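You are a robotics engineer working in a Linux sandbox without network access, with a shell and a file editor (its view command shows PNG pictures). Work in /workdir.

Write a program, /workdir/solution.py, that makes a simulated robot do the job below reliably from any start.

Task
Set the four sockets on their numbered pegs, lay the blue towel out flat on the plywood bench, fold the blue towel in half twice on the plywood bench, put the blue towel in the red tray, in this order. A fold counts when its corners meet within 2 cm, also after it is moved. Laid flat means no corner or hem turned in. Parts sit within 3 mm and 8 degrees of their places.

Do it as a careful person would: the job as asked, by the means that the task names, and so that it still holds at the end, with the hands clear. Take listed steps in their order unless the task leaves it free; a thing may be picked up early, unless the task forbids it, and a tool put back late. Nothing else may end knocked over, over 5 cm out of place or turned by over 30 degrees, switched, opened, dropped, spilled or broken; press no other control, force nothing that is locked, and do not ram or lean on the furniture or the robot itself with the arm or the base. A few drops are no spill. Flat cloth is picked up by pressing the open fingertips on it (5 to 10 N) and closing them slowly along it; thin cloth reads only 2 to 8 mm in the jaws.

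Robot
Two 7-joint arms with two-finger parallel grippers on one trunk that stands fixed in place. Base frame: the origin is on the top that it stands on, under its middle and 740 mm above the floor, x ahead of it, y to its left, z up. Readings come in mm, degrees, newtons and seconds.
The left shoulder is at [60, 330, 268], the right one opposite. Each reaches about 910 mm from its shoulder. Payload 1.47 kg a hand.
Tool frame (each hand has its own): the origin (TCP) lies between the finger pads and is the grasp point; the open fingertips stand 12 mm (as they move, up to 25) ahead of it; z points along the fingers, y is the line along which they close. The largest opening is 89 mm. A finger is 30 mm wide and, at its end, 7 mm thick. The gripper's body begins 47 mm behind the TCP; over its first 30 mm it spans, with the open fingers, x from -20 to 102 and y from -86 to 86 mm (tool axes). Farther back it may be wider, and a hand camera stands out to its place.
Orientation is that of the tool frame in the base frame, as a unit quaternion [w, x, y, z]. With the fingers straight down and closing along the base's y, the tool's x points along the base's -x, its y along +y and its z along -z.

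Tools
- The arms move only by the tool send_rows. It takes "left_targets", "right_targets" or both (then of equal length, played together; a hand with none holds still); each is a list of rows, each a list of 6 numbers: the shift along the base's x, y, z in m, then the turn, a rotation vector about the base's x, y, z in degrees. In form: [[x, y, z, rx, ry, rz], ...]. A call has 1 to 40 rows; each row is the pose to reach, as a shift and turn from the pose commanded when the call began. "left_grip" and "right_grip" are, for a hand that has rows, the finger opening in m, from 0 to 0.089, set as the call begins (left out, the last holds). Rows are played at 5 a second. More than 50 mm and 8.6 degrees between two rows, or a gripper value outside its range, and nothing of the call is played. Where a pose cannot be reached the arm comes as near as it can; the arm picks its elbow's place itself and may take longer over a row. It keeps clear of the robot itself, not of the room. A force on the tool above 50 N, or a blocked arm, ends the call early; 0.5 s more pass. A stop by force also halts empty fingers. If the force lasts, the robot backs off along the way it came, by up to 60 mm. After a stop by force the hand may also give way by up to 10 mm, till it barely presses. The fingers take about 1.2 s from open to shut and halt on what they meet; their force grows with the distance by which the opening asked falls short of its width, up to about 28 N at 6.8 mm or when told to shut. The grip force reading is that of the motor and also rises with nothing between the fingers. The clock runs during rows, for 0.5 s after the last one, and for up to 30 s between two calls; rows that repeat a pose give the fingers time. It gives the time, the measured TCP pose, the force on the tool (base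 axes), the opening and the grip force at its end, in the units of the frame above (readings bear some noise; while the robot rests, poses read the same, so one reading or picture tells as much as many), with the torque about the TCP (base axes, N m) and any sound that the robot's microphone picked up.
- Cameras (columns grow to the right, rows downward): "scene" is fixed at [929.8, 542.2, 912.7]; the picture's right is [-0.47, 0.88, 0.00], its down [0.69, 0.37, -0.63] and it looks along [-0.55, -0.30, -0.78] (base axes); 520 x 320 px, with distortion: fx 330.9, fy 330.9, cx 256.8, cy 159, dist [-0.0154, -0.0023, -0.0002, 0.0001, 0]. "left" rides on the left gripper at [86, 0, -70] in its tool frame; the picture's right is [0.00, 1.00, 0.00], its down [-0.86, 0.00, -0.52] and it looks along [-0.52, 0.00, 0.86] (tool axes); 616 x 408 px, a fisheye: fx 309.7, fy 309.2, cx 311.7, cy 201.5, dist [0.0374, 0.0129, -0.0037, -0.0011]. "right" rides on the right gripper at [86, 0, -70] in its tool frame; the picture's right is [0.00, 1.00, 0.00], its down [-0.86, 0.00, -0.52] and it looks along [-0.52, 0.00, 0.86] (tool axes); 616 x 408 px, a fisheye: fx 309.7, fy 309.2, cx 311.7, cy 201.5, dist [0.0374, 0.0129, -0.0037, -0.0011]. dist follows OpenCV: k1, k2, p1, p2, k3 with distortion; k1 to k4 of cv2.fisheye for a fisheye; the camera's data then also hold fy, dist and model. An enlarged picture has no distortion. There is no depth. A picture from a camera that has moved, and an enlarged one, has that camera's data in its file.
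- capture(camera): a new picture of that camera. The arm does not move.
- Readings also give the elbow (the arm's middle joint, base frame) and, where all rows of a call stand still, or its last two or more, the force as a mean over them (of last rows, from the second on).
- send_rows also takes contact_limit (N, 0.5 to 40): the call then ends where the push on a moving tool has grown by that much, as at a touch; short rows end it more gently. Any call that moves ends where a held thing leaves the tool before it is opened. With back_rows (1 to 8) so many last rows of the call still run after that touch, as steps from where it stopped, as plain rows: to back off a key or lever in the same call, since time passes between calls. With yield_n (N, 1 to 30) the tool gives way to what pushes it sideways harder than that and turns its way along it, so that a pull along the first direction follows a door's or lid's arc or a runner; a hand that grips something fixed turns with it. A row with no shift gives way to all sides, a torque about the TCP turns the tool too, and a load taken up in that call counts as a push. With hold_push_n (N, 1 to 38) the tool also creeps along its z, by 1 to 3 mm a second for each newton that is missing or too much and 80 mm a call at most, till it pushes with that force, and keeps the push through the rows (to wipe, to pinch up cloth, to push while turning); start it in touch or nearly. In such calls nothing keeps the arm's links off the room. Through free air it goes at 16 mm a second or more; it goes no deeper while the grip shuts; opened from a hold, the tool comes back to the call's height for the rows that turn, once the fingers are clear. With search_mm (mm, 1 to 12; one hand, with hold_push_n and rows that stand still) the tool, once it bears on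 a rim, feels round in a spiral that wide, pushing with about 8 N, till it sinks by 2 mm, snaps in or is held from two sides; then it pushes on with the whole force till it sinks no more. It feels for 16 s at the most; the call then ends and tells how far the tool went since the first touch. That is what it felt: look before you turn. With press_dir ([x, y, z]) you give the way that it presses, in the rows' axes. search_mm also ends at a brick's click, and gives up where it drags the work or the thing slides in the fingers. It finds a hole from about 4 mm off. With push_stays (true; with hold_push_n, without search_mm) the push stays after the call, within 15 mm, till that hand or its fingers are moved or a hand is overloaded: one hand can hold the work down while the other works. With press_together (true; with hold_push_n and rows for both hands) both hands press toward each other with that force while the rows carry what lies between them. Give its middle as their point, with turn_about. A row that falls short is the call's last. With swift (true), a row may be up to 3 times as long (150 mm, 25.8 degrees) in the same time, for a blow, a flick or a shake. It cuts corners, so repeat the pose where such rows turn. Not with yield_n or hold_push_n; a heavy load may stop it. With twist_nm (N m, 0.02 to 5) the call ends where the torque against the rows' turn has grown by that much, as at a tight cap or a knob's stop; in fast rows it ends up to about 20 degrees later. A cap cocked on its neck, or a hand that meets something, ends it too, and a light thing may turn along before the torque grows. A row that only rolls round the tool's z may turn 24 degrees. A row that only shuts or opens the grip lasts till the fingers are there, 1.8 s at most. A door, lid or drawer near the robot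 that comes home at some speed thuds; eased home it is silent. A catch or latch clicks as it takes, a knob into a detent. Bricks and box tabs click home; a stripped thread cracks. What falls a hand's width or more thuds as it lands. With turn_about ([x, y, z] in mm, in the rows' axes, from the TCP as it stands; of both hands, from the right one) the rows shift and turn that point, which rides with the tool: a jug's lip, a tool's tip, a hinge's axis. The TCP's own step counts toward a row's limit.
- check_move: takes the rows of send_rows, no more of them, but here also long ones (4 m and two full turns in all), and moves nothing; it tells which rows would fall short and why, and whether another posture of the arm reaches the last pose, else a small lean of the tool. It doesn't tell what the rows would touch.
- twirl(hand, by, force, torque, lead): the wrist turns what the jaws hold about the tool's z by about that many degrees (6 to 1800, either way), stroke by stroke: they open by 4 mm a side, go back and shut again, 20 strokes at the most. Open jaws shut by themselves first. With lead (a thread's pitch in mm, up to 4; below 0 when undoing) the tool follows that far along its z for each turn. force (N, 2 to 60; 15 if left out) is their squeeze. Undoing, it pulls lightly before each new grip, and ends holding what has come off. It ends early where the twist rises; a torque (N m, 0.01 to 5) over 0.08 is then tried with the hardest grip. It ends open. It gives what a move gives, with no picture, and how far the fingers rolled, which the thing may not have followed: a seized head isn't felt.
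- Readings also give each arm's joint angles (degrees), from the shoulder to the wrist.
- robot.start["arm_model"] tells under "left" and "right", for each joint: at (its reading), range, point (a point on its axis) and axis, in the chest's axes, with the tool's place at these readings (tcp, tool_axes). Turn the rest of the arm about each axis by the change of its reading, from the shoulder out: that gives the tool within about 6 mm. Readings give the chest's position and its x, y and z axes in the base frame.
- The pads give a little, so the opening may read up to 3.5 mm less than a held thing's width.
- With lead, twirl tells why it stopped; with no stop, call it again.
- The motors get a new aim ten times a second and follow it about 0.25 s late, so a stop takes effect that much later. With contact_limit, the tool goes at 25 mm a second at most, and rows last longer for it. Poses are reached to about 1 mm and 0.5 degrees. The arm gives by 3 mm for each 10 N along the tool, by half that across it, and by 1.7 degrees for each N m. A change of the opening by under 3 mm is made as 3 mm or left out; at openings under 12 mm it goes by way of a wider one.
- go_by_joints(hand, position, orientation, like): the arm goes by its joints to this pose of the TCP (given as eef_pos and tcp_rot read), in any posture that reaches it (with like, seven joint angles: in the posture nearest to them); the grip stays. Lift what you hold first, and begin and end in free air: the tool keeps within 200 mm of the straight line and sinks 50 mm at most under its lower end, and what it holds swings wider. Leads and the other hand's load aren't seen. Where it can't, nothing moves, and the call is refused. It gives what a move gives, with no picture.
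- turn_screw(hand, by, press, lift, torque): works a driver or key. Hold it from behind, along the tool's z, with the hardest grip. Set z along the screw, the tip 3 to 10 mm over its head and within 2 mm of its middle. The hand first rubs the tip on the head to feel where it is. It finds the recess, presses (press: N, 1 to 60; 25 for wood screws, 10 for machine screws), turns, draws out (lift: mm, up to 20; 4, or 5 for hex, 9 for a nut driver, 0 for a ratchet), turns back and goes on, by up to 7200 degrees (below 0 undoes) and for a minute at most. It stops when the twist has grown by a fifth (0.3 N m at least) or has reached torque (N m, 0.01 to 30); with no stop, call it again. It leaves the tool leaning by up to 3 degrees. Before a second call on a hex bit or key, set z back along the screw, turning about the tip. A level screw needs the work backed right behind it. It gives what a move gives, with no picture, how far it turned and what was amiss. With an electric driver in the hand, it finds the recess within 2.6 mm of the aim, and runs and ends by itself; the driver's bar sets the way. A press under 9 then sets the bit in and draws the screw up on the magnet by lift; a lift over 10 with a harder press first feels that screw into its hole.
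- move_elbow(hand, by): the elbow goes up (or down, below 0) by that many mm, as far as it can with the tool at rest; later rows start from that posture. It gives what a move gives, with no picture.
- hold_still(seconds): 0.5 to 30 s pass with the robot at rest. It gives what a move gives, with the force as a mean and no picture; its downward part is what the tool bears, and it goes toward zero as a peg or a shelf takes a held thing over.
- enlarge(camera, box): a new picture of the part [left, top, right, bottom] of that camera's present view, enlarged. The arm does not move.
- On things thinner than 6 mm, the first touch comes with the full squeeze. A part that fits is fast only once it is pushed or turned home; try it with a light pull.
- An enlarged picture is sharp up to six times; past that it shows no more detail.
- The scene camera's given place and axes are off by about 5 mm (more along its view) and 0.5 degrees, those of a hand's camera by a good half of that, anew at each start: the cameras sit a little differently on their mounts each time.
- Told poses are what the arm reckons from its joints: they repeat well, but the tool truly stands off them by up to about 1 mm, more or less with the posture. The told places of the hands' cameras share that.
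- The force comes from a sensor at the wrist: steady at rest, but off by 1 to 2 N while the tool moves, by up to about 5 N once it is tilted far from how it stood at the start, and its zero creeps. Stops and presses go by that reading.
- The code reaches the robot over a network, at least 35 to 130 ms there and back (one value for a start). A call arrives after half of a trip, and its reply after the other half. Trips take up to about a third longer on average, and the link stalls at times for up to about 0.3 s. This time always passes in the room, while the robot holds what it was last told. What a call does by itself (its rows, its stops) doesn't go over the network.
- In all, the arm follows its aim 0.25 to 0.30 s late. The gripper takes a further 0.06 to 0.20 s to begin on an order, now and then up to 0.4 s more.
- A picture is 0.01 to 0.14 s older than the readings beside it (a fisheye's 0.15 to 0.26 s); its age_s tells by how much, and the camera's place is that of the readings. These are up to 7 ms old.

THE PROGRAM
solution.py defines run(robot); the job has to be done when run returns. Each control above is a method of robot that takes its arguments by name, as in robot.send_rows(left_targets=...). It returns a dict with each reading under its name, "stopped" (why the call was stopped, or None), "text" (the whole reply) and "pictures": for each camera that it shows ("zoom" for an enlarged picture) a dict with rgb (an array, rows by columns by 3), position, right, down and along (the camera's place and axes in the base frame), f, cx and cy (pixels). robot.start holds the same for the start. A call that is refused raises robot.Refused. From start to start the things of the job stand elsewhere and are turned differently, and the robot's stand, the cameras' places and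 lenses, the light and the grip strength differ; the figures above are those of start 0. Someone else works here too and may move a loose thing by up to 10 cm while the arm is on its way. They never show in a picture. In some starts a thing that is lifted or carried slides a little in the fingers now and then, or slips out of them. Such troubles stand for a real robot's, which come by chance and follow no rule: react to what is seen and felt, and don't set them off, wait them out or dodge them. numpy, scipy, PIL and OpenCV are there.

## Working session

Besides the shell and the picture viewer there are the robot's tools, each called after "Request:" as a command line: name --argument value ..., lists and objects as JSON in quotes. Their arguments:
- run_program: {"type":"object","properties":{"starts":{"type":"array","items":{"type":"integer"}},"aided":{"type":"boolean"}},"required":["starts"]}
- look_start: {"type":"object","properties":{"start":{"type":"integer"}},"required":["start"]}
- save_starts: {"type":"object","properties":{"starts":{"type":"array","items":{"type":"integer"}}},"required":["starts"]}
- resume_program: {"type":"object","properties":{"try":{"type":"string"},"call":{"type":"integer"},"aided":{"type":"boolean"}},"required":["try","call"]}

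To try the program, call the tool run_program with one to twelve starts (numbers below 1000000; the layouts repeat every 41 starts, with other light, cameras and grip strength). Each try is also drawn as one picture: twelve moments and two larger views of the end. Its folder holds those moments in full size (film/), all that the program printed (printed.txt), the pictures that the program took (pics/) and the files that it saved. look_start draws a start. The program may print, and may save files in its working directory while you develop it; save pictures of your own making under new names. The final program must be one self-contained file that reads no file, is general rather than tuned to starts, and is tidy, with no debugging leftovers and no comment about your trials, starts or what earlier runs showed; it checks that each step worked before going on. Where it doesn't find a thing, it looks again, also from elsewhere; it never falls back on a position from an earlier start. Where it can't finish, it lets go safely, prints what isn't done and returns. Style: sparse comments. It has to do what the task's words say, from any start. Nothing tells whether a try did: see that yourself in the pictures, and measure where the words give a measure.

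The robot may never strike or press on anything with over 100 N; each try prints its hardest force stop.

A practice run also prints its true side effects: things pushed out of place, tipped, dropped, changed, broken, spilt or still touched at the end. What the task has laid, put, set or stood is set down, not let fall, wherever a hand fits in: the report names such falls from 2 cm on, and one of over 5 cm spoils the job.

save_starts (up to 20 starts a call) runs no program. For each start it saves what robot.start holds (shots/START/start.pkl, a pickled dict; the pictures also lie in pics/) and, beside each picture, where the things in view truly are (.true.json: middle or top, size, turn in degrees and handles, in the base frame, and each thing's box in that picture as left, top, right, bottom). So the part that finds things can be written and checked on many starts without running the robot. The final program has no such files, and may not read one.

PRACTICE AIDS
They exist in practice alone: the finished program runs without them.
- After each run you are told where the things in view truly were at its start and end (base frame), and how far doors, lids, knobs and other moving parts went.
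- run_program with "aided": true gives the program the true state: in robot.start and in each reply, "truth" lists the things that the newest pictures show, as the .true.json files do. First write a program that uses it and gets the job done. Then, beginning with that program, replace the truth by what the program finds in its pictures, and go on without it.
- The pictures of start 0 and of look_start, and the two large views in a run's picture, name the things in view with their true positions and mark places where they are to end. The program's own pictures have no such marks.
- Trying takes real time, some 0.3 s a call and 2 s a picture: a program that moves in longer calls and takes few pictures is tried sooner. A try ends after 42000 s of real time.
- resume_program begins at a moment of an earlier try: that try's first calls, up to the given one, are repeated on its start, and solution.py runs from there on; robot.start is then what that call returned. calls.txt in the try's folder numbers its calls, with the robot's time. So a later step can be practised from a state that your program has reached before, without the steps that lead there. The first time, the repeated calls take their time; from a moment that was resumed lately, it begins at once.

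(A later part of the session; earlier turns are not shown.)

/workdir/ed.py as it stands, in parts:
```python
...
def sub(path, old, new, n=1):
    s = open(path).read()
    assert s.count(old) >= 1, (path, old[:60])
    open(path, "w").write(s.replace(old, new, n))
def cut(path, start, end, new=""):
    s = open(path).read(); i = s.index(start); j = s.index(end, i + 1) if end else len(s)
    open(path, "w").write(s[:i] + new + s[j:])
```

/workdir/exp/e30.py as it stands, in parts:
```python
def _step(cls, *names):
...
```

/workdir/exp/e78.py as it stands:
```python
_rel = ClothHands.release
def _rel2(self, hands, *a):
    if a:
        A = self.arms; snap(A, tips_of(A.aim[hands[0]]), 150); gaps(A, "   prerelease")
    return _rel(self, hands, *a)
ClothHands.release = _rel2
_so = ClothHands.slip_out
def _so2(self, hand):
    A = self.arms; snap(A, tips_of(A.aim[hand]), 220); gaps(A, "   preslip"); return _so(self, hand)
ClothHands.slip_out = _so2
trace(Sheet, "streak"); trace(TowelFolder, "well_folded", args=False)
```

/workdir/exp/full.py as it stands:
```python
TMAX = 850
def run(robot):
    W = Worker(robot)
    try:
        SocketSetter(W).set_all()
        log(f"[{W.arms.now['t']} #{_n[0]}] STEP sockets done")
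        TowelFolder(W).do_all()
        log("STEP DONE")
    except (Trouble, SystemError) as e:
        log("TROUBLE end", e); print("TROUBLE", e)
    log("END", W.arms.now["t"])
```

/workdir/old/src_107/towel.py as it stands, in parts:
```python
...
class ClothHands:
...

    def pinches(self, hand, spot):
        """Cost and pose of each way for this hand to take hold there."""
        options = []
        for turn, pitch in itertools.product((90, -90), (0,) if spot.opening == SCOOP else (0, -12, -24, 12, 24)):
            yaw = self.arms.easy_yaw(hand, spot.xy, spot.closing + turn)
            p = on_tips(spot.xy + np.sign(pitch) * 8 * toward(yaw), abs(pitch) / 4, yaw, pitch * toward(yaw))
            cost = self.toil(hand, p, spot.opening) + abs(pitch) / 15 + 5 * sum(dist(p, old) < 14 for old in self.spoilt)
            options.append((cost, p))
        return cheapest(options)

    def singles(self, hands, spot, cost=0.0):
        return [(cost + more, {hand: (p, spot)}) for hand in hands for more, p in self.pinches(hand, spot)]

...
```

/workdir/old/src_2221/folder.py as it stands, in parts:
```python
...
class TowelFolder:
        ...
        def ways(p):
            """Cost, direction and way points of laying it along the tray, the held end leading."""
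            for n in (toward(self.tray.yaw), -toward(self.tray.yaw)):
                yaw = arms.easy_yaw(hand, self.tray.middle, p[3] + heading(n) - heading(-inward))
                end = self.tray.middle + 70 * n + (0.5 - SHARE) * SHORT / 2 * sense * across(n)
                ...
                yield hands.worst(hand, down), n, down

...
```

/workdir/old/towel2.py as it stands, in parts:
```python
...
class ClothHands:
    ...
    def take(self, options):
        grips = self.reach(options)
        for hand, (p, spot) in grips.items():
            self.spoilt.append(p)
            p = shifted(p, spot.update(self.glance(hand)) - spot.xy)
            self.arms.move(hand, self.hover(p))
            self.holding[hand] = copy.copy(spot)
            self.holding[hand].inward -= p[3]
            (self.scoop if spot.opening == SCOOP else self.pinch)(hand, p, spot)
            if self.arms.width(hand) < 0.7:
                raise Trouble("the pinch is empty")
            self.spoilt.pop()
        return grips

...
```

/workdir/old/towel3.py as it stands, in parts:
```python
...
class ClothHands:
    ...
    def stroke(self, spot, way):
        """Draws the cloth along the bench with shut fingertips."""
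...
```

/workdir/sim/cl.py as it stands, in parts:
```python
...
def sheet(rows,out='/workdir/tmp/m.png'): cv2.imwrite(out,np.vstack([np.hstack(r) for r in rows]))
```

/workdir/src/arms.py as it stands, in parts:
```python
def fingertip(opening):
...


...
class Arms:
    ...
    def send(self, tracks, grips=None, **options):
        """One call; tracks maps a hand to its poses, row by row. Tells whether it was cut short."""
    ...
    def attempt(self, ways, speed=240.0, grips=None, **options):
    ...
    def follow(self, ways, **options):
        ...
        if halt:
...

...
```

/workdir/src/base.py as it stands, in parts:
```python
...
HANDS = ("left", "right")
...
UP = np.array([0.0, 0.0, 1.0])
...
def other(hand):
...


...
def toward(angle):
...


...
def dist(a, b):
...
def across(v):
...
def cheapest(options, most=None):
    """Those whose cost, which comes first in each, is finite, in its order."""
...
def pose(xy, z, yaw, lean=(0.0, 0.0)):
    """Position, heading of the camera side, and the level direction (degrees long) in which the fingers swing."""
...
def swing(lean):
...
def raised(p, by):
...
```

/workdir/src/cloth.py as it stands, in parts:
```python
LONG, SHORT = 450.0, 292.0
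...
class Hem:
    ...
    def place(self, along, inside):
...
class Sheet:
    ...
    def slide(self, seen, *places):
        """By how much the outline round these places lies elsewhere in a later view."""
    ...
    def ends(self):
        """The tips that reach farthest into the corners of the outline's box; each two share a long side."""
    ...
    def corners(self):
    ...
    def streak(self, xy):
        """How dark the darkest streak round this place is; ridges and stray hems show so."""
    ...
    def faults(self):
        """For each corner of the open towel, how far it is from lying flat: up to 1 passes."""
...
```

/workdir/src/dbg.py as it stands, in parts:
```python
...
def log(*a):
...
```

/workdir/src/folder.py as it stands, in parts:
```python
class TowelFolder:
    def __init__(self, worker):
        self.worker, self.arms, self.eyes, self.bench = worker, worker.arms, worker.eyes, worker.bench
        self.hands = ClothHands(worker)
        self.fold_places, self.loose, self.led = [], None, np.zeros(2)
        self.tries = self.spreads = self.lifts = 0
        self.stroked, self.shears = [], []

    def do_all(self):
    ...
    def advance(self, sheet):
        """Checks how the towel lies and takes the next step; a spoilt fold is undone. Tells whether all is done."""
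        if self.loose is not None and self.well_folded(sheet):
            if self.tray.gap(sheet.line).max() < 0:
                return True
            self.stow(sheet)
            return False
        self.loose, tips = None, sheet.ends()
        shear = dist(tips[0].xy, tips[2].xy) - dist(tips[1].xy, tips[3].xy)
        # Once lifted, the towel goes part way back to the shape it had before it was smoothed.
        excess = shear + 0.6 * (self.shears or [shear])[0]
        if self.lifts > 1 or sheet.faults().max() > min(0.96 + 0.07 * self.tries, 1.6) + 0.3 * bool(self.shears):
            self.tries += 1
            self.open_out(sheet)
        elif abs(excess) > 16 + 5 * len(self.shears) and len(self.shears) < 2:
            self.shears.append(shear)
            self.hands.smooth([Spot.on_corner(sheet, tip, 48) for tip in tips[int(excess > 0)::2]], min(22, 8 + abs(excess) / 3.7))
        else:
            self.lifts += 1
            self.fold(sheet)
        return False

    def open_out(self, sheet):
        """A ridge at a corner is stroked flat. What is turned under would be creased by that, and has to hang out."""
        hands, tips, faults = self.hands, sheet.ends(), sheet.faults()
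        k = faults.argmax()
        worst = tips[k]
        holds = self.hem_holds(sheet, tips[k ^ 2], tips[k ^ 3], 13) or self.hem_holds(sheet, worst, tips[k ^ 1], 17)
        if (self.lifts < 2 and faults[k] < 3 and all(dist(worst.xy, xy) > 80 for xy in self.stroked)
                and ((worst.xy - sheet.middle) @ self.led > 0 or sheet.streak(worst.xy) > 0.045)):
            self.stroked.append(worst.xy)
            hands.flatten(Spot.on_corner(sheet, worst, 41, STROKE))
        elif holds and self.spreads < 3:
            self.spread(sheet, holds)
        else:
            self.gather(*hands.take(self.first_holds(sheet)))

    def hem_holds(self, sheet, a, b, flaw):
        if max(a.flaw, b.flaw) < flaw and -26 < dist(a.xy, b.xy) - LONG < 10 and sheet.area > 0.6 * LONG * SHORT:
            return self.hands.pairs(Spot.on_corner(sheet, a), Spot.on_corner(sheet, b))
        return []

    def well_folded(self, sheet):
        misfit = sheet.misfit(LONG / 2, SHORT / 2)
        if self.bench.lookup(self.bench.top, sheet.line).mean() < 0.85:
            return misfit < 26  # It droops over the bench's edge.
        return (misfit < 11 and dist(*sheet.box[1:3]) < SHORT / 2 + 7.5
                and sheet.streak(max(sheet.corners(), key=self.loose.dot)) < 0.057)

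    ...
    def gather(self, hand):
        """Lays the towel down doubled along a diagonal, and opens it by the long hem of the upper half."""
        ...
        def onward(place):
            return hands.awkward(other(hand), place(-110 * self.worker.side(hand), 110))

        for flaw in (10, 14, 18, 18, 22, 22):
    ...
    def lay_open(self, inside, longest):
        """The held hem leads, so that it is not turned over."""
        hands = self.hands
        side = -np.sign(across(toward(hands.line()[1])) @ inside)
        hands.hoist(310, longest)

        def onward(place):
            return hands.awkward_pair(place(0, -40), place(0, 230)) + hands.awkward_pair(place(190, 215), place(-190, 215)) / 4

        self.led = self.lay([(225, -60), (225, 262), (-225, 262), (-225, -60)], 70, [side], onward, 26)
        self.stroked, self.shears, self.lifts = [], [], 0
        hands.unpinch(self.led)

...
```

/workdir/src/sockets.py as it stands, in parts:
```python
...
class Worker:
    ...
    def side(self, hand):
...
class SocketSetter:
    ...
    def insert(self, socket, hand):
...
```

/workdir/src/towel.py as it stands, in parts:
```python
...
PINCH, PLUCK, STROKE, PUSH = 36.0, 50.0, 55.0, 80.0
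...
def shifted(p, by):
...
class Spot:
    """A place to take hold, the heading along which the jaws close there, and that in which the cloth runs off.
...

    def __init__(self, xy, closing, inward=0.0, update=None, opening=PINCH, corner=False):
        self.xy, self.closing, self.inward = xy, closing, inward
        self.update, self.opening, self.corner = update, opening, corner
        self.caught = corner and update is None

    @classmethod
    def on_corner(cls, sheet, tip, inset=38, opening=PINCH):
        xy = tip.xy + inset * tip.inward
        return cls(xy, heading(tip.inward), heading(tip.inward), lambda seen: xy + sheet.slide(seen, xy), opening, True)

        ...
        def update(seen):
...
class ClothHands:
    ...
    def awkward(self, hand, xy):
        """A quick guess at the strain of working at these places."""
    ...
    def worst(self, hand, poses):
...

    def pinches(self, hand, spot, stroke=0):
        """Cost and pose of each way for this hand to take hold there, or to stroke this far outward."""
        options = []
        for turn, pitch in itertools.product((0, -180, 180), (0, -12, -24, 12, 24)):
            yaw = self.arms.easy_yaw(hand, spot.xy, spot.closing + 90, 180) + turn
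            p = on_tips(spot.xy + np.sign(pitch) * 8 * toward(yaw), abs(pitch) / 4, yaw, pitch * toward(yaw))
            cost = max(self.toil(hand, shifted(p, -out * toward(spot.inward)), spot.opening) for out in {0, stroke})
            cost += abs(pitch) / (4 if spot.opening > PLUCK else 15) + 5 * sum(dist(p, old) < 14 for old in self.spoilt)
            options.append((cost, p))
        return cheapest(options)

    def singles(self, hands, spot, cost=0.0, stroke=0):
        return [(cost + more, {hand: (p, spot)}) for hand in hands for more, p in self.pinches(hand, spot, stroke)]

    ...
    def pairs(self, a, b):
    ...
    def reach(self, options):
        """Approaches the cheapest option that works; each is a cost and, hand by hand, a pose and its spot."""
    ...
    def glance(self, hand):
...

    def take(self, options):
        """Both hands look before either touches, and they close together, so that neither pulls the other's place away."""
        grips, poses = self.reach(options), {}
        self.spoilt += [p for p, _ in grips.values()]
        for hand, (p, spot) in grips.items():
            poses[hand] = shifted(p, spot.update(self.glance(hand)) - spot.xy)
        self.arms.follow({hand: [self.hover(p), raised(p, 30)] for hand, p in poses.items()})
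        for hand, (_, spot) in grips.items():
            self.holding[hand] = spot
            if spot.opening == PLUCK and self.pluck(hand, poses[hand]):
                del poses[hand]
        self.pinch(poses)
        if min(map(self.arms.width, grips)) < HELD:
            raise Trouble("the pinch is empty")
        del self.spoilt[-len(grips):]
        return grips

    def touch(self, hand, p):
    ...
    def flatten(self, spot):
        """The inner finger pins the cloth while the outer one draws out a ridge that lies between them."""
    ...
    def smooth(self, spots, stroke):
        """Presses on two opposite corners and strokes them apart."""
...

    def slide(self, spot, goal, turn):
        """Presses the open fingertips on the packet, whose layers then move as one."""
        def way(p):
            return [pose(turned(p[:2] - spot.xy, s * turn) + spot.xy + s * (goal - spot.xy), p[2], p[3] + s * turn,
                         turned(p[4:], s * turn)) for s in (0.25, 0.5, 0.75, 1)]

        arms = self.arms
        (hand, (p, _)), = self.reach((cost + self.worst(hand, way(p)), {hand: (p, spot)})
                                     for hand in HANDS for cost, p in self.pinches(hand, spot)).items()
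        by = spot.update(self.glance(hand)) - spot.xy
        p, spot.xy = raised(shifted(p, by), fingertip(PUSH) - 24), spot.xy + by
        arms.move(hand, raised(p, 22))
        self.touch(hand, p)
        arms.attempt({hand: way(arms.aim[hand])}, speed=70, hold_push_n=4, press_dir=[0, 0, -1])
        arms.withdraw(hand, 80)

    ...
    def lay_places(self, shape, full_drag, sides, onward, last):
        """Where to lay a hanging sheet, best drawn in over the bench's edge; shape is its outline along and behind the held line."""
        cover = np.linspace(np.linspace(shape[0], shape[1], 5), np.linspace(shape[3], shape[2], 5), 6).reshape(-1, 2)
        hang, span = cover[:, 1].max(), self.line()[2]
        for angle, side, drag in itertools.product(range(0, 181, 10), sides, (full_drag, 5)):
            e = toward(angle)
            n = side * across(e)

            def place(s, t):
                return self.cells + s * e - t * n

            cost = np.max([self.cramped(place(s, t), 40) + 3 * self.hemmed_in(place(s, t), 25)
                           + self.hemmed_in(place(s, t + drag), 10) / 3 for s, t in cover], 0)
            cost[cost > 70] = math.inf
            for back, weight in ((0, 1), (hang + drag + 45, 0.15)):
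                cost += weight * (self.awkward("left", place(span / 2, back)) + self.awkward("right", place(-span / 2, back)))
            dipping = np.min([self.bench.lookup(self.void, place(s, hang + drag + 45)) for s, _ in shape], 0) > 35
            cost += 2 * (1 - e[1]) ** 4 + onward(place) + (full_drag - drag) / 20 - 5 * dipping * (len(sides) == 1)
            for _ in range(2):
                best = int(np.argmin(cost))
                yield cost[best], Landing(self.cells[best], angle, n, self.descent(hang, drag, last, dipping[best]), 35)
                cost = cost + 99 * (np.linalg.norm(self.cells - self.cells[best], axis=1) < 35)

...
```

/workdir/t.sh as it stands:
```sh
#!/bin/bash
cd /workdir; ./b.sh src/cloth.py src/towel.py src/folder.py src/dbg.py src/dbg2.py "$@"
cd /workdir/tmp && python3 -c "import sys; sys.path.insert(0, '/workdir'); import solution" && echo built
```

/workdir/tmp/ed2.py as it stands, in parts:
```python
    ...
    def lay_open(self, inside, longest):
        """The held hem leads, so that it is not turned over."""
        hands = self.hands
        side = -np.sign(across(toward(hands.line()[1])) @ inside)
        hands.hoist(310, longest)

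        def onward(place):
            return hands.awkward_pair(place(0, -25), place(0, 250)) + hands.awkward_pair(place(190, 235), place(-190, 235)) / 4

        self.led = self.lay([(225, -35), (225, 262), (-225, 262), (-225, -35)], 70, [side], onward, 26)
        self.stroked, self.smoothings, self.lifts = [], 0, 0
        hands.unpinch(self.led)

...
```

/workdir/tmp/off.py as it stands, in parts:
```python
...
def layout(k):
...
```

```bash
cd /workdir; grep -h -B1 "STEP take_peak" runs/*/log.txt | grep Land | sed 's/.*\] \([0-9]*\) n/\1 n/' | sort | uniq -c; grep -B1 "STEP take_peak" runs/*/log.txt | grep -E "Land.* (40|50|60) n \[-|Land\(\[2[2-6]0.* 90 n \[-" | cut -c1-120; cat exp/e30.py exp/e51.py exp/e63.py | cut -c1-200
```

```text
      2 100 n [1.  0.2])
     58 80 n [-1.   0.2])
     53 90 n [ 1. -0.])
    106 90 n [-1.  0.])
runs/107_start1/log.txt-[259.9 #37 cpu0.7] lay  -> Land([260. 240.] 90 n [-1.  0.])
runs/107_start1/log.txt-[502.2 #53 cpu0.6] lay  -> Land([260. 240.] 90 n [-1.  0.])
runs/119_start1/log.txt-[535.4 #62 cpu0.6] lay  -> Land([260. 240.] 90 n [-1.  0.])
runs/123_start54/log.txt-[942.2 #86 cpu1.2] lay  -> Land([260. 100.] 90 n [-1.  0.])
runs/126_start115/log.txt-[990.0 #87 cpu0.8] lay  -> Land([260. 260.] 90 n [-1.  0.])
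def _step(cls, *names):
    for name in names:
        def w(f, name=name):
            def g(self, *a, **k):
                log(f"[{self.arms.now['t']} #{_n[0]}] STEP {name}")
                try:
                    return f(self, *a, **k)
                except Trouble as e:
                    log(f"[{self.arms.now['t']} #{_n[0]}] TROUBLE in {name}: {e}"); raise
            return g
        setattr(cls, name, w(cls.__dict__[name]))
_step(TowelFolder, "gather", "take_peak", "spread", "fold", "stow"); _step(ClothHands, "catch", "unpinch", "flatten", "smooth")
def _watch(cls, *names):
    for name in names:
        def w(f, name=name):
            def g(self, *a, **k):
                try:
                    return f(self, *a, **k)
                except Trouble as e:
                    log(f"[{self.arms.now['t']} #{_n[0]}] TROUBLE in {name}: {e}"); raise
            return g
        setattr(cls, name, w(cls.__dict__[name]))
_watch(TowelFolder, "look"); _watch(ClothHands, "take"); _watch(SocketSetter, "step")
_look3 = TowelFolder.look
def _look4(self):
    if self.arms.now["t"] > TMAX: raise SystemError("late")
    return _look3(self)
TowelFolder.look = _look4
TMAX = 9999
_ho = ClothHands.hoist
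def _ho2(self, *a, **k):
    r = _ho(self, *a, **k); A = self.arms; snap(A, (*self.line()[0], a[0] / 2), 280); gaps(A, "   HANG"); return r
ClothHands.hoist = _ho2
_f1 = _fmt
def _fmt(v):
    if isinstance(v, Tail): return f"Tail({v.tip.round()} d{v.doubt:.1f} {v.guess} c{v.cost:.0f})"
    return _f1(v)
trace(ClothHands, "find_tail", "tauten", "level", args=False)
_ft = ClothHands.find_tail
def _ft2(self, *a):
    r = _ft(self, *a)
    if truth(self.arms, "towel"): C = corners(self.arms); log("    TAIL", C[np.argsort(C[:, 2])[:2]].astype(int).tolist(), "hold z", max(self.arms.aim[h][2] for h in HANDS).round())
    return r
ClothHands.find_tail = _ft2
def _after(cls, name, z=30, half=260):
    f = cls.__dict__[name]
    def g(self, *a, **k):
        try:
            return f(self, *a, **k)
        finally:
            A = self.arms; snap(A, (*corners(A).mean(0)[:2], z) if truth(A, "towel") else (380, 0, z), half); gaps(A, "   " + name)
    setattr(cls, name, g)
_after(ClothHands, "turn_over"); _after(TowelFolder, "find_pairs")
_fp = TowelFolder.find_pairs
def _fp2(self, place):
    log("   pairs planned", place.near, place.far); _fp(self, place); log("   pairs found", place.near, place.far)
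TowelFolder.find_pairs = _fp2
trace(TowelFolder, "find_edge"); _after(ClothHands, "bite"); _after(TowelFolder, "carry")
_g0 = gaps
_P = []
def gaps(A, tag=""):
    _g0(A, tag)
    if truth(A, "towel"):
        C = corners(A)[:, :2]; c = np.array(truth(A, "towel")[0]["centre"][:2])
        if dist(C[0], C[2]) < 70 and _P:
            s = _P[0].sense; n = toward(heading(c - C.mean(0)) + s * 33); out = -s * across(n)
            log("   REL (out,n) nearUp nearLow farLow farUp", ((C[_P[1]] - C.mean(0)) @ np.array([out, n]).T).round().astype(int).tolist(), "MAX", round(spatial.distance.pdist(corners(A)).max()))
_fp3 = TowelFolder.find_pairs
def _fp4(self, place):
    _fp3(self, place); C = corners(self.arms); far = sorted(np.argsort(C[:, :2] @ place.out)[:2], key=lambda i: C[i, 2]); order = [3 - far[1], 3 - far[0], far[0], far[1]]
    _P[:] = [place, order]; B = np.array([place.out, place.n]).T
    log("   REL once near", ((C[order[:2], :2] - place.near) @ B).round().tolist(), "far", ((C[order[2:], :2] - place.far) @ B).round().tolist())
TowelFolder.find_pairs = _fp4
```

```bash
cd /workdir; cat > tmp/ed1.py <<'E'
import sys; sys.path.insert(0,'/workdir')
from ed import *
sub(F,'''        self.tries = self.spreads = self.lifts = 0
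        self.stroked, self.shears = [], []
''','''        self.tries = self.spreads = self.smoothings = self.lifts = self.stretched = 0
        self.stroked = []
''')
cut(F,'''        shear = dist(tips[0].xy, tips[2].xy)''','''        else:
            self.lifts += 1''','''        # Once lifted, the towel gives again along the diagonal by which it hung; so the other one is made the longer.
        shear = dist(tips[0].xy, tips[2].xy) - dist(tips[1].xy, tips[3].xy) + 12 * self.stretched
        if self.lifts > 1 or sheet.faults().max() > min(0.96 + 0.07 * self.tries, 1.45) + 0.3 * bool(self.smoothings):
            self.tries += 1
            self.open_out(sheet)
        elif abs(shear + 6 * self.stretched) > 14 and self.smoothings < 2:
            self.smoothings += 1
            self.hands.smooth([Spot.on_corner(sheet, tip, 48) for tip in tips[int(shear > 0)::2]], min(22, 3 + abs(shear) / 2.5))
''')
sub(F,'''self.stroked, self.shears, self.lifts = [], [], 0''','''self.stroked, self.smoothings, self.lifts = [], 0, 0''')
sub(F,'''or sheet.streak(worst.xy) > 0.045)):''','''or sheet.streak(worst.xy) > 0.045 or self.spreads > 2)):''')
sub(F,'''        return (misfit < 11 and dist(*sheet.box[1:3]) < SHORT / 2 + 7.5
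                and sheet.streak(max(sheet.corners(), key=self.loose.dot)) < 0.057)''','''        return misfit < 11 and sheet.streak(max(sheet.corners(), key=self.loose.dot)) < 0.07''')
sub(F,'''            return hands.awkward(other(hand), place(-110 * self.worker.side(hand), 110))
''','''            """Drawn toward the robot, the wanted half more often ends on top."""
            return hands.awkward(other(hand), place(-110 * self.worker.side(hand), 110)) + (place(0, 0) - place(0, 3))[:, 0]
''')
sub(F,'''            if hem:
''','''            if hem:
                self.stretched = -np.sign(across(hem.along) @ hem.inside)
''')
E
cat ed.py; python3 tmp/ed1.py; diff src/folder.py src_bak133/folder.py; cat > exp/e80.py <<'E'
_adv = TowelFolder.advance
def _adv2(self, sheet):
    t = sheet.ends(); log("   BIAS", self.stretched, round(dist(t[0].xy, t[2].xy) - dist(t[1].xy, t[3].xy)))
    return _adv(self, sheet)
TowelFolder.advance = _adv2
E
sed -i 's/trace(Sheet, "streak"); //' exp/e78.py; grep -n streak tmp/wf.py tmp/st.py | head
```

```text
T, F, C = "src/towel.py", "src/folder.py", "src/cloth.py"
def sub(path, old, new, n=1):
    s = open(path).read()
    assert s.count(old) >= 1, (path, old[:60])
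    open(path, "w").write(s.replace(old, new, n))
def cut(path, start, end, new=""):
    s = open(path).read(); i = s.index(start); j = s.index(end, i + 1) if end else len(s)
    open(path, "w").write(s[:i] + new + s[j:])
6,7c6,7
<         self.tries = self.spreads = self.smoothings = self.lifts = self.stretched = 0
<         self.stroked = []
---
>         self.tries = self.spreads = self.lifts = 0
>         self.stroked, self.shears = [], []
36,38c36,39
<         # Once lifted, the towel gives again along the diagonal by which it hung; so the other one is made the longer.
<         shear = dist(tips[0].xy, tips[2].xy) - dist(tips[1].xy, tips[3].xy) + 12 * self.stretched
<         if self.lifts > 1 or sheet.faults().max() > min(0.96 + 0.07 * self.tries, 1.45) + 0.3 * bool(self.smoothings):
---
>         shear = dist(tips[0].xy, tips[2].xy) - dist(tips[1].xy, tips[3].xy)
>         # Once lifted, the towel goes part way back to the shape it had before it was smoothed.
>         excess = shear + 0.6 * (self.shears or [shear])[0]
>         if self.lifts > 1 or sheet.faults().max() > min(0.96 + 0.07 * self.tries, 1.6) + 0.3 * bool(self.shears):
41,43c42,44
<         elif abs(shear + 6 * self.stretched) > 14 and self.smoothings < 2:
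<             self.smoothings += 1
<             self.hands.smooth([Spot.on_corner(sheet, tip, 48) for tip in tips[int(shear > 0)::2]], min(22, 3 + abs(shear) / 2.5))
---
>         elif abs(excess) > 16 + 5 * len(self.shears) and len(self.shears) < 2:
>             self.shears.append(shear)
>             self.hands.smooth([Spot.on_corner(sheet, tip, 48) for tip in tips[int(excess > 0)::2]], min(22, 8 + abs(excess) / 3.7))
56c57
<                 and ((worst.xy - sheet.middle) @ self.led > 0 or sheet.streak(worst.xy) > 0.045 or self.spreads > 2)):
---
>                 and ((worst.xy - sheet.middle) @ self.led > 0 or sheet.streak(worst.xy) > 0.045)):
73c74,75
<         return misfit < 11 and sheet.streak(max(sheet.corners(), key=self.loose.dot)) < 0.07
---
>         return (misfit < 11 and dist(*sheet.box[1:3]) < SHORT / 2 + 7.5
>                 and sheet.streak(max(sheet.corners(), key=self.loose.dot)) < 0.057)
154,155c156
<             """Drawn toward the robot, the wanted half more often ends on top."""
<             return hands.awkward(other(hand), place(-110 * self.worker.side(hand), 110)) + (place(0, 0) - place(0, 3))[:, 0]
---
>             return hands.awkward(other(hand), place(-110 * self.worker.side(hand), 110))
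163d163
<                 self.stretched = -np.sign(across(hem.along) @ hem.inside)
200c200
<         self.stroked, self.smoothings, self.lifts = [], 0, 0
---
>         self.stroked, self.shears, self.lifts = [], [], 0
tmp/wf.py:14:        rows.append((g,d[5:].replace('start','')+':'+k[1],m[1],s.misfit(225,146),s.streak(c),dist(*s.box[:2]),dist(*s.box[1:3]),tip.flaw,s.area/1314))
tmp/wf.py:16:    if r[0]<60: print('%3.0f %-12s %s misfit %4.1f streak %.3f box %3.0f x %3.0f flaw %4.1f area %.1f'%r)
tmp/st.py:14:        print(d[5:],m[1],'id',[int(np.argmin(np.linalg.norm(C-x.xy,axis=1))) for x in tips],'f',f.round(1),'flaw',[round(x.flaw) for x in tips],'streak',[round(1000*s.streak(x.xy)) for x in tips],'hems',[(round(dist(tips[i].xy,tips[j].xy)),arc(i,j)) for i,j in((0,1),(2,3))],nxt and nxt[1])
```

```bash
cd /workdir; grep -n "def fingertip" -A4 src/*.py; sed -n '/def send/,/^$/p;/def withdraw/,/^$/p;/def grip/,/^$/p' src/arms.py; python3 --version; grep -n "def swing" -A3 src/*.py; grep -n "flatten\|smooth" src/*.py sum.py exp/e30.py | cut -c1-220
```

```text
src/arms.py:1:def fingertip(opening):
src/arms.py-2-    return 25 - 13 * (opening / OPEN) ** 2.6
src/arms.py-3-
src/arms.py-4-
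src/arms.py-5-def hand_points(opening):
    def send(self, tracks, grips=None, **options):
        """One call; tracks maps a hand to its poses, row by row. Tells whether it was cut short."""
        for hand, poses in tracks.items():
            options[hand + "_targets"] = self.rows(hand, poses)
        for hand, opening in (grips or {}).items():
            options[hand + "_grip"] = float(np.clip(opening, 0, OPEN)) / 1000
        try:
            reply = self.note(self.robot.send_rows(**options))
        except self.robot.Refused as refusal:
            raise Trouble("a move was refused") from refusal
        self.moving = True
        halt = reply["stopped"] or next((key for key in reply if "out of reach" in key), None)
        for hand, poses in tracks.items():
            self.aim[hand] = np.array(poses[-1], float)
            if halt or "hold_push_n" in options:
                self.settle(hand)
        return halt

    def withdraw(self, hand, z):
        """Up to height z; where that is barred, back along the fingers or away from the robot."""
        for _ in range(4):
            p = self.aim[hand]
            if p[2] > z - 3 or not self.attempt({hand: [self.here(hand, z=z)]}):
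                return
            p = self.aim[hand]
            for way in (swing(p[4:]).apply(UP), at(unit(p[:2]), 1), at(self.outward(hand, p), 1),
                        at(self.outward(other(hand), p), 0.3)):
                steps = [p + np.r_[d * way, 0, 0, 0] for d in (10, 20, 30)]
                if self.possible({hand: steps}) and not self.attempt({hand: steps[-1:]}):
                    break

    def grip(self, hands, opening, rows=1, **options):
        hands = [hands] if isinstance(hands, str) else hands
        self.send({h: [self.aim[h]] * rows for h in hands}, {h: opening for h in hands}, **options)

Python 3.13.15
src/base.py:65:def swing(lean):
src/base.py-66-    return Rotation.from_rotvec([lean[1], -lean[0], 0.0], degrees=True)
src/base.py-67-
src/base.py-68-
src/eyes.py:71:        smooth = cv2.GaussianBlur(picture.rgb.astype(np.float32), (0, 0), 0.7)
src/eyes.py:73:        picture.tint = tint(smooth) - tint(self.wood[hand])
src/folder.py:6:        self.tries = self.spreads = self.smoothings = self.lifts = self.stretched = 0
src/folder.py:38:        if self.lifts > 1 or sheet.faults().max() > min(0.96 + 0.07 * self.tries, 1.45) + 0.3 * bool(self.smoothings):
src/folder.py:41:        elif abs(shear + 6 * self.stretched) > 14 and self.smoothings < 2:
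src/folder.py:42:            self.smoothings += 1
src/folder.py:43:            self.hands.smooth([Spot.on_corner(sheet, tip, 48) for tip in tips[int(shear > 0)::2]], min(22, 3 + abs(shear) / 2.5))
src/folder.py:58:            hands.flatten(Spot.on_corner(sheet, worst, 41, STROKE))
src/folder.py:200:        self.stroked, self.smoothings, self.lifts = [], 0, 0
src/towel.py:322:    def flatten(self, spot):
src/towel.py:339:    def smooth(self, spots, stroke):
exp/e30.py:12:_step(TowelFolder, "gather", "take_peak", "spread", "fold", "stow"); _step(ClothHands, "catch", "unpinch", "flatten", "smooth")
```

```bash
cd /workdir; cat > tmp/ed2.py <<'E'
import sys; sys.path.insert(0,'/workdir')
from ed import *
cut(T,'    def flatten(self, spot):','    def slide(self, spot','''    def stroke(self, options, pull):
        """At one corner or two, the inner finger pins the cloth while the outer one wipes over the tip. Then both pull outward."""
        def outward(by, deeper):
            return {hand: [shifted(arms.aim[hand], -by * toward(spot.inward)) - np.r_[swing(p[4:]).apply(deeper * UP), 0, 0, 0]]
                    for hand, (p, spot) in grips.items()}

        arms, grips = self.arms, self.reach(options)
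        opening, = {spot.opening for _, spot in grips.values()}
        poses = {hand: raised(p, fingertip(opening) - 24) for hand, p in self.corrected(grips).items()}
        arms.follow({hand: [raised(p, 18)] for hand, p in poses.items()})
        for hand, p in poses.items():
            self.touch(hand, p)
        arms.send(outward(0, 1.8))
        for wider in (8, 8, 7, 7):
            opening += wider
            arms.send(outward(wider / 2, fingertip(opening - wider) - fingertip(opening)), dict.fromkeys(grips, opening))
        arms.attempt(outward(pull, 0), speed=25)
        arms.attempt(outward(0, -70))

''')
sub(T,'''    def take(self, options):
''','''    def corrected(self, grips):
        return {hand: shifted(p, spot.update(self.glance(hand)) - spot.xy) for hand, (p, spot) in grips.items()}

    def take(self, options):
''')
sub(T,'''        grips, poses = self.reach(options), {}
''','''        grips = self.reach(options)
''')
sub(T,'''        for hand, (p, spot) in grips.items():
            poses[hand] = shifted(p, spot.update(self.glance(hand)) - spot.xy)
''','''        poses = self.corrected(grips)
''')
sub(T,'''update=None, opening=PINCH, corner=False):''','''update=None, opening=PINCH, corner=False, stroke=0):''')
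sub(T,'''self.update, self.opening, self.corner = update, opening, corner''','''self.update, self.opening, self.corner, self.stroke = update, opening, corner, stroke''')
sub(T,'''inset=38, opening=PINCH):''','''inset=38, opening=PINCH, stroke=0):''')
sub(T,'''sheet.slide(seen, xy), opening, True)''','''sheet.slide(seen, xy), opening, True, stroke)''')
sub(T,'''    def pinches(self, hand, spot, stroke=0):
        """Cost and pose of each way for this hand to take hold there, or to stroke this far outward."""''','''    def pinches(self, hand, spot):
        """Cost and pose of each way for this hand to take hold there, or to stroke outward from there."""''')
sub(T,'for out in {0, stroke})','for out in {0, spot.stroke})')
sub(T,'''cost=0.0, stroke=0):''','''cost=0.0):''')
sub(T,'''self.pinches(hand, spot, stroke)]''','''self.pinches(hand, spot)]''')
sub(F,'''            self.smoothings += 1
            self.hands.smooth([Spot.on_corner(sheet, tip, 48) for tip in tips[int(shear > 0)::2]], min(22, 3 + abs(shear) / 2.5))
''','''            self.smooth(sheet, shear)
''')
sub(F,'''            self.stroked.append(worst.xy)
            hands.flatten(Spot.on_corner(sheet, worst, 41, STROKE))
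''','''            self.flatten(sheet, worst)
''')
sub(F,'''    def hem_holds(''','''    def flatten(self, sheet, tip):
        self.stroked.append(tip.xy)
        self.hands.stroke(self.hands.singles(HANDS, Spot.on_corner(sheet, tip, 41, STROKE, 24)), 8)

    def smooth(self, sheet, shear):
        """Strokes two opposite corners apart."""
        self.smoothings += 1
        spots = [Spot.on_corner(sheet, tip, 46, PINCH, 30) for tip in sheet.ends()[int(shear > 0)::2]]
        self.hands.stroke(self.hands.pairs(*spots), min(18, abs(shear) / 2.6))

    def hem_holds(''')
sub('exp/e30.py','"fold", "stow"); _step(ClothHands, "catch", "unpinch", "flatten", "smooth")','"fold", "stow", "flatten", "smooth"); _step(ClothHands, "catch", "unpinch")')
E
python3 tmp/ed2.py; ./t.sh exp/e30.py exp/e51.py exp/e63.py exp/e78.py exp/e80.py exp/full.py; for s in $(seq 142 190); do echo -n "$s:$((s%41)) "; done
```

```text
built
142:19 143:20 144:21 145:22 146:23 147:24 148:25 149:26 150:27 151:28 152:29 153:30 154:31 155:32 156:33 157:34 158:35 159:36 160:37 161:38 162:39 163:40 164:0 165:1 166:2 167:3 168:4 169:5 170:6 171:7 172:8 173:9 174:10 175:11 176:12 177:13 178:14 179:15 180:16 181:17 182:18 183:19 184:20 185:21 186:22 187:23 188:24 189:25 190:26 
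```

```bash
cd /workdir/tmp; cat > mk1.py <<'E'
from off import *
np.set_printoptions(suppress=True,precision=1)
for k in (0,4,10,6,13,17,21,30):
    F=layout(k); H=F.hands; H.line=lambda:(None,90,508)
    F.hold_diagonal=lambda h:h
    def lay(P):
        print(k,[(round(c,1),p.end.tolist(),p.angle,p.n.round(1).tolist()) for c,p in cheapest(P,3)]); raise KeyError
    H.lay=lay
    try: F.gather('left')
    except KeyError: pass
A=F.arms; A.aim={h:pose((300,0),300,0) for h in HANDS}
def mv(ways,*a,**k):
    for h,w in ways.items(): A.aim[h]=w[-1]
    print({h:w[-1] for h,w in ways.items()},a,k); return 'x' if 'contact_limit' in k else None
A.attempt=A.send=mv
H.reach=lambda o: cheapest(o,1)[0][1]; H.glance=lambda h:None
S=[Spot(np.array(xy,float),a,a,lambda s,xy=xy:np.array(xy,float),36,True,30) for xy,a in (((350,200),-45),((400,-150),135))]
H.stroke(H.pairs(*S),12)
E
python3 mk1.py
```

```text
0 [(np.float64(-2.3), [280.0, 140.0], 80, [-1.0, 0.2]), (np.float64(-1.9), [320.0, 140.0], 90, [-1.0, 0.0]), (np.float64(-1.2), [240.0, 180.0], 80, [-1.0, 0.2])]
4 [(np.float64(-2.8), [300.0, 160.0], 80, [-1.0, 0.2]), (np.float64(-2.7), [220.0, 240.0], 70, [-0.9, 0.3]), (np.float64(-2.6), [260.0, 200.0], 80, [-1.0, 0.2])]
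10 [(np.float64(-1.1), [300.0, 120.0], 90, [-1.0, 0.0]), (np.float64(-0.4), [280.0, 120.0], 80, [-1.0, 0.2]), (np.float64(0.6), [240.0, 160.0], 80, [-1.0, 0.2])]
6 [(np.float64(3.9), [220.0, -100.0], 120, [-0.9, -0.5]), (np.float64(5.3), [220.0, -120.0], 130, [-0.8, -0.6]), (np.float64(6.0), [220.0, -80.0], 110, [-0.9, -0.3])]
13 [(np.float64(3.0), [220.0, 120.0], 60, [-0.9, 0.5]), (np.float64(4.0), [220.0, 100.0], 70, [-0.9, 0.3]), (np.float64(4.8), [240.0, 100.0], 80, [-1.0, 0.2])]
17 [(np.float64(5.3), [220.0, 120.0], 50, [-0.8, 0.6]), (np.float64(5.8), [220.0, 80.0], 60, [-0.9, 0.5]), (np.float64(7.7), [220.0, 120.0], 50, [-0.8, 0.6])]
21 [(np.float64(2.3), [220.0, 120.0], 60, [-0.9, 0.5]), (np.float64(4.0), [220.0, 100.0], 70, [-0.9, 0.3]), (np.float64(4.5), [220.0, 120.0], 60, [-0.9, 0.5])]
30 [(np.float64(10.3), [460.0, -20.0], 90, [1.0, -0.0]), (np.float64(10.8), [460.0, -20.0], 90, [1.0, -0.0]), (np.float64(11.4), [240.0, -80.0], 140, [-0.6, -0.8])]
{'left': array([350. , 200. ,  41.8,  45. ,   0. ,   0. ]), 'right': array([ 400. , -150. ,   41.8,   45. ,    0. ,    0. ])} () {}
{'left': array([350. , 200. ,  18.8,  45. ,   0. ,   0. ])} () {'contact_limit': 4}
{'right': array([ 400. , -150. ,   18.8,   45. ,    0. ,    0. ])} () {'contact_limit': 4}
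{'left': array([350., 200.,  17.,  45.,   0.,   0.]), 'right': array([ 400., -150.,   17.,   45.,    0.,    0.])} () {}
{'left': array([347.2, 202.8,  16.1,  45. ,   0. ,   0. ]), 'right': array([ 402.8, -152.8,   16.1,   45. ,    0. ,    0. ])} ({'left': 44, 'right': 44},) {}
{'left': array([344.3, 205.7,  15. ,  45. ,   0. ,   0. ]), 'right': array([ 405.7, -155.7,   15. ,   45. ,    0. ,    0. ])} ({'left': 52, 'right': 52},) {}
{'left': array([341.9, 208.1,  13.7,  45. ,   0. ,   0. ]), 'right': array([ 408.1, -158.1,   13.7,   45. ,    0. ,    0. ])} ({'left': 59, 'right': 59},) {}
{'left': array([339.4, 210.6,  12.2,  45. ,   0. ,   0. ]), 'right': array([ 410.6, -160.6,   12.2,   45. ,    0. ,    0. ])} ({'left': 66, 'right': 66},) {}
{'left': array([330.9, 219.1,  12.2,  45. ,   0. ,   0. ]), 'right': array([ 419.1, -169.1,   12.2,   45. ,    0. ,    0. ])} () {'speed': 25}
{'left': array([330.9, 219.1,  82.2,  45. ,   0. ,   0. ]), 'right': array([ 419.1, -169.1,   82.2,   45. ,    0. ,    0. ])} () {}
```

```bash
cd /workdir; sed -i 's/ - 5 \* dipping \* (len(sides) == 1)/ - 5 * dipping/' src/towel.py; ./t.sh exp/e30.py exp/e51.py exp/e63.py exp/e78.py exp/e80.py exp/full.py; cd tmp; python3 mk1.py | head -8 | sed 's/np.float64//g'; sed -i 's/for k in (0,4,10,6,13,17,21,30)/for k in range(41)/; s/cheapest(P,3)/cheapest(P,1)/' mk1.py; python3 mk1.py | head -41 | sed 's/np.float64//g' | cut -d, -f2-4 | sort | uniq -c
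```

```text
built
0 [((-2.3), [280.0, 140.0], 80, [-1.0, 0.2]), ((-1.9), [320.0, 140.0], 90, [-1.0, 0.0]), ((-1.2), [240.0, 180.0], 80, [-1.0, 0.2])]
4 [((-2.8), [300.0, 160.0], 80, [-1.0, 0.2]), ((-2.7), [220.0, 240.0], 70, [-0.9, 0.3]), ((-2.6), [260.0, 200.0], 80, [-1.0, 0.2])]
10 [((-1.1), [300.0, 120.0], 90, [-1.0, 0.0]), ((-0.4), [280.0, 120.0], 80, [-1.0, 0.2]), ((0.6), [240.0, 160.0], 80, [-1.0, 0.2])]
6 [((1.8), [240.0, -60.0], 90, [-1.0, 0.0]), ((2.9), [240.0, -20.0], 90, [-1.0, 0.0]), ((3.9), [220.0, -100.0], 120, [-0.9, -0.5])]
13 [((0.1), [240.0, 100.0], 90, [-1.0, 0.0]), ((1.8), [240.0, 60.0], 90, [-1.0, 0.0]), ((3.0), [220.0, 120.0], 60, [-0.9, 0.5])]
17 [((3.0), [260.0, 40.0], 90, [-1.0, 0.0]), ((5.3), [220.0, 120.0], 50, [-0.8, 0.6]), ((5.8), [220.0, 80.0], 60, [-0.9, 0.5])]
21 [((1.0), [240.0, 80.0], 90, [-1.0, 0.0]), ((2.3), [240.0, 40.0], 90, [-1.0, 0.0]), ((2.3), [220.0, 120.0], 60, [-0.9, 0.5])]
30 [((10.3), [460.0, -20.0], 90, [1.0, -0.0]), ((10.8), [460.0, -20.0], 90, [1.0, -0.0]), ((11.4), [240.0, -80.0], 140, [-0.6, -0.8])]
      2  [220.0, 260.0], 70
      1  [220.0, 280.0], 80
      1  [240.0, -60.0], 90
      1  [240.0, 100.0], 90
      1  [240.0, 260.0], 80
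      1  [240.0, 80.0], 90
      1  [260.0, -260.0], 100
      1  [260.0, 240.0], 80
     20  [260.0, 260.0], 80
      1  [260.0, 40.0], 90
      1  [280.0, -220.0], 100
      2  [280.0, 140.0], 80
      1  [280.0, 200.0], 80
      3  [300.0, 120.0], 90
      1  [300.0, 140.0], 80
      2  [300.0, 160.0], 80
      1  [460.0, -20.0], 90
```

```bash
cd /workdir; sed -i 's/^TMAX = .*/TMAX = 760/' exp/full.py; ./t.sh exp/e30.py exp/e51.py exp/e63.py exp/e78.py exp/e80.py exp/full.py; rm -rf src_bak134; cp -r src src_bak134
```

```text
built
```

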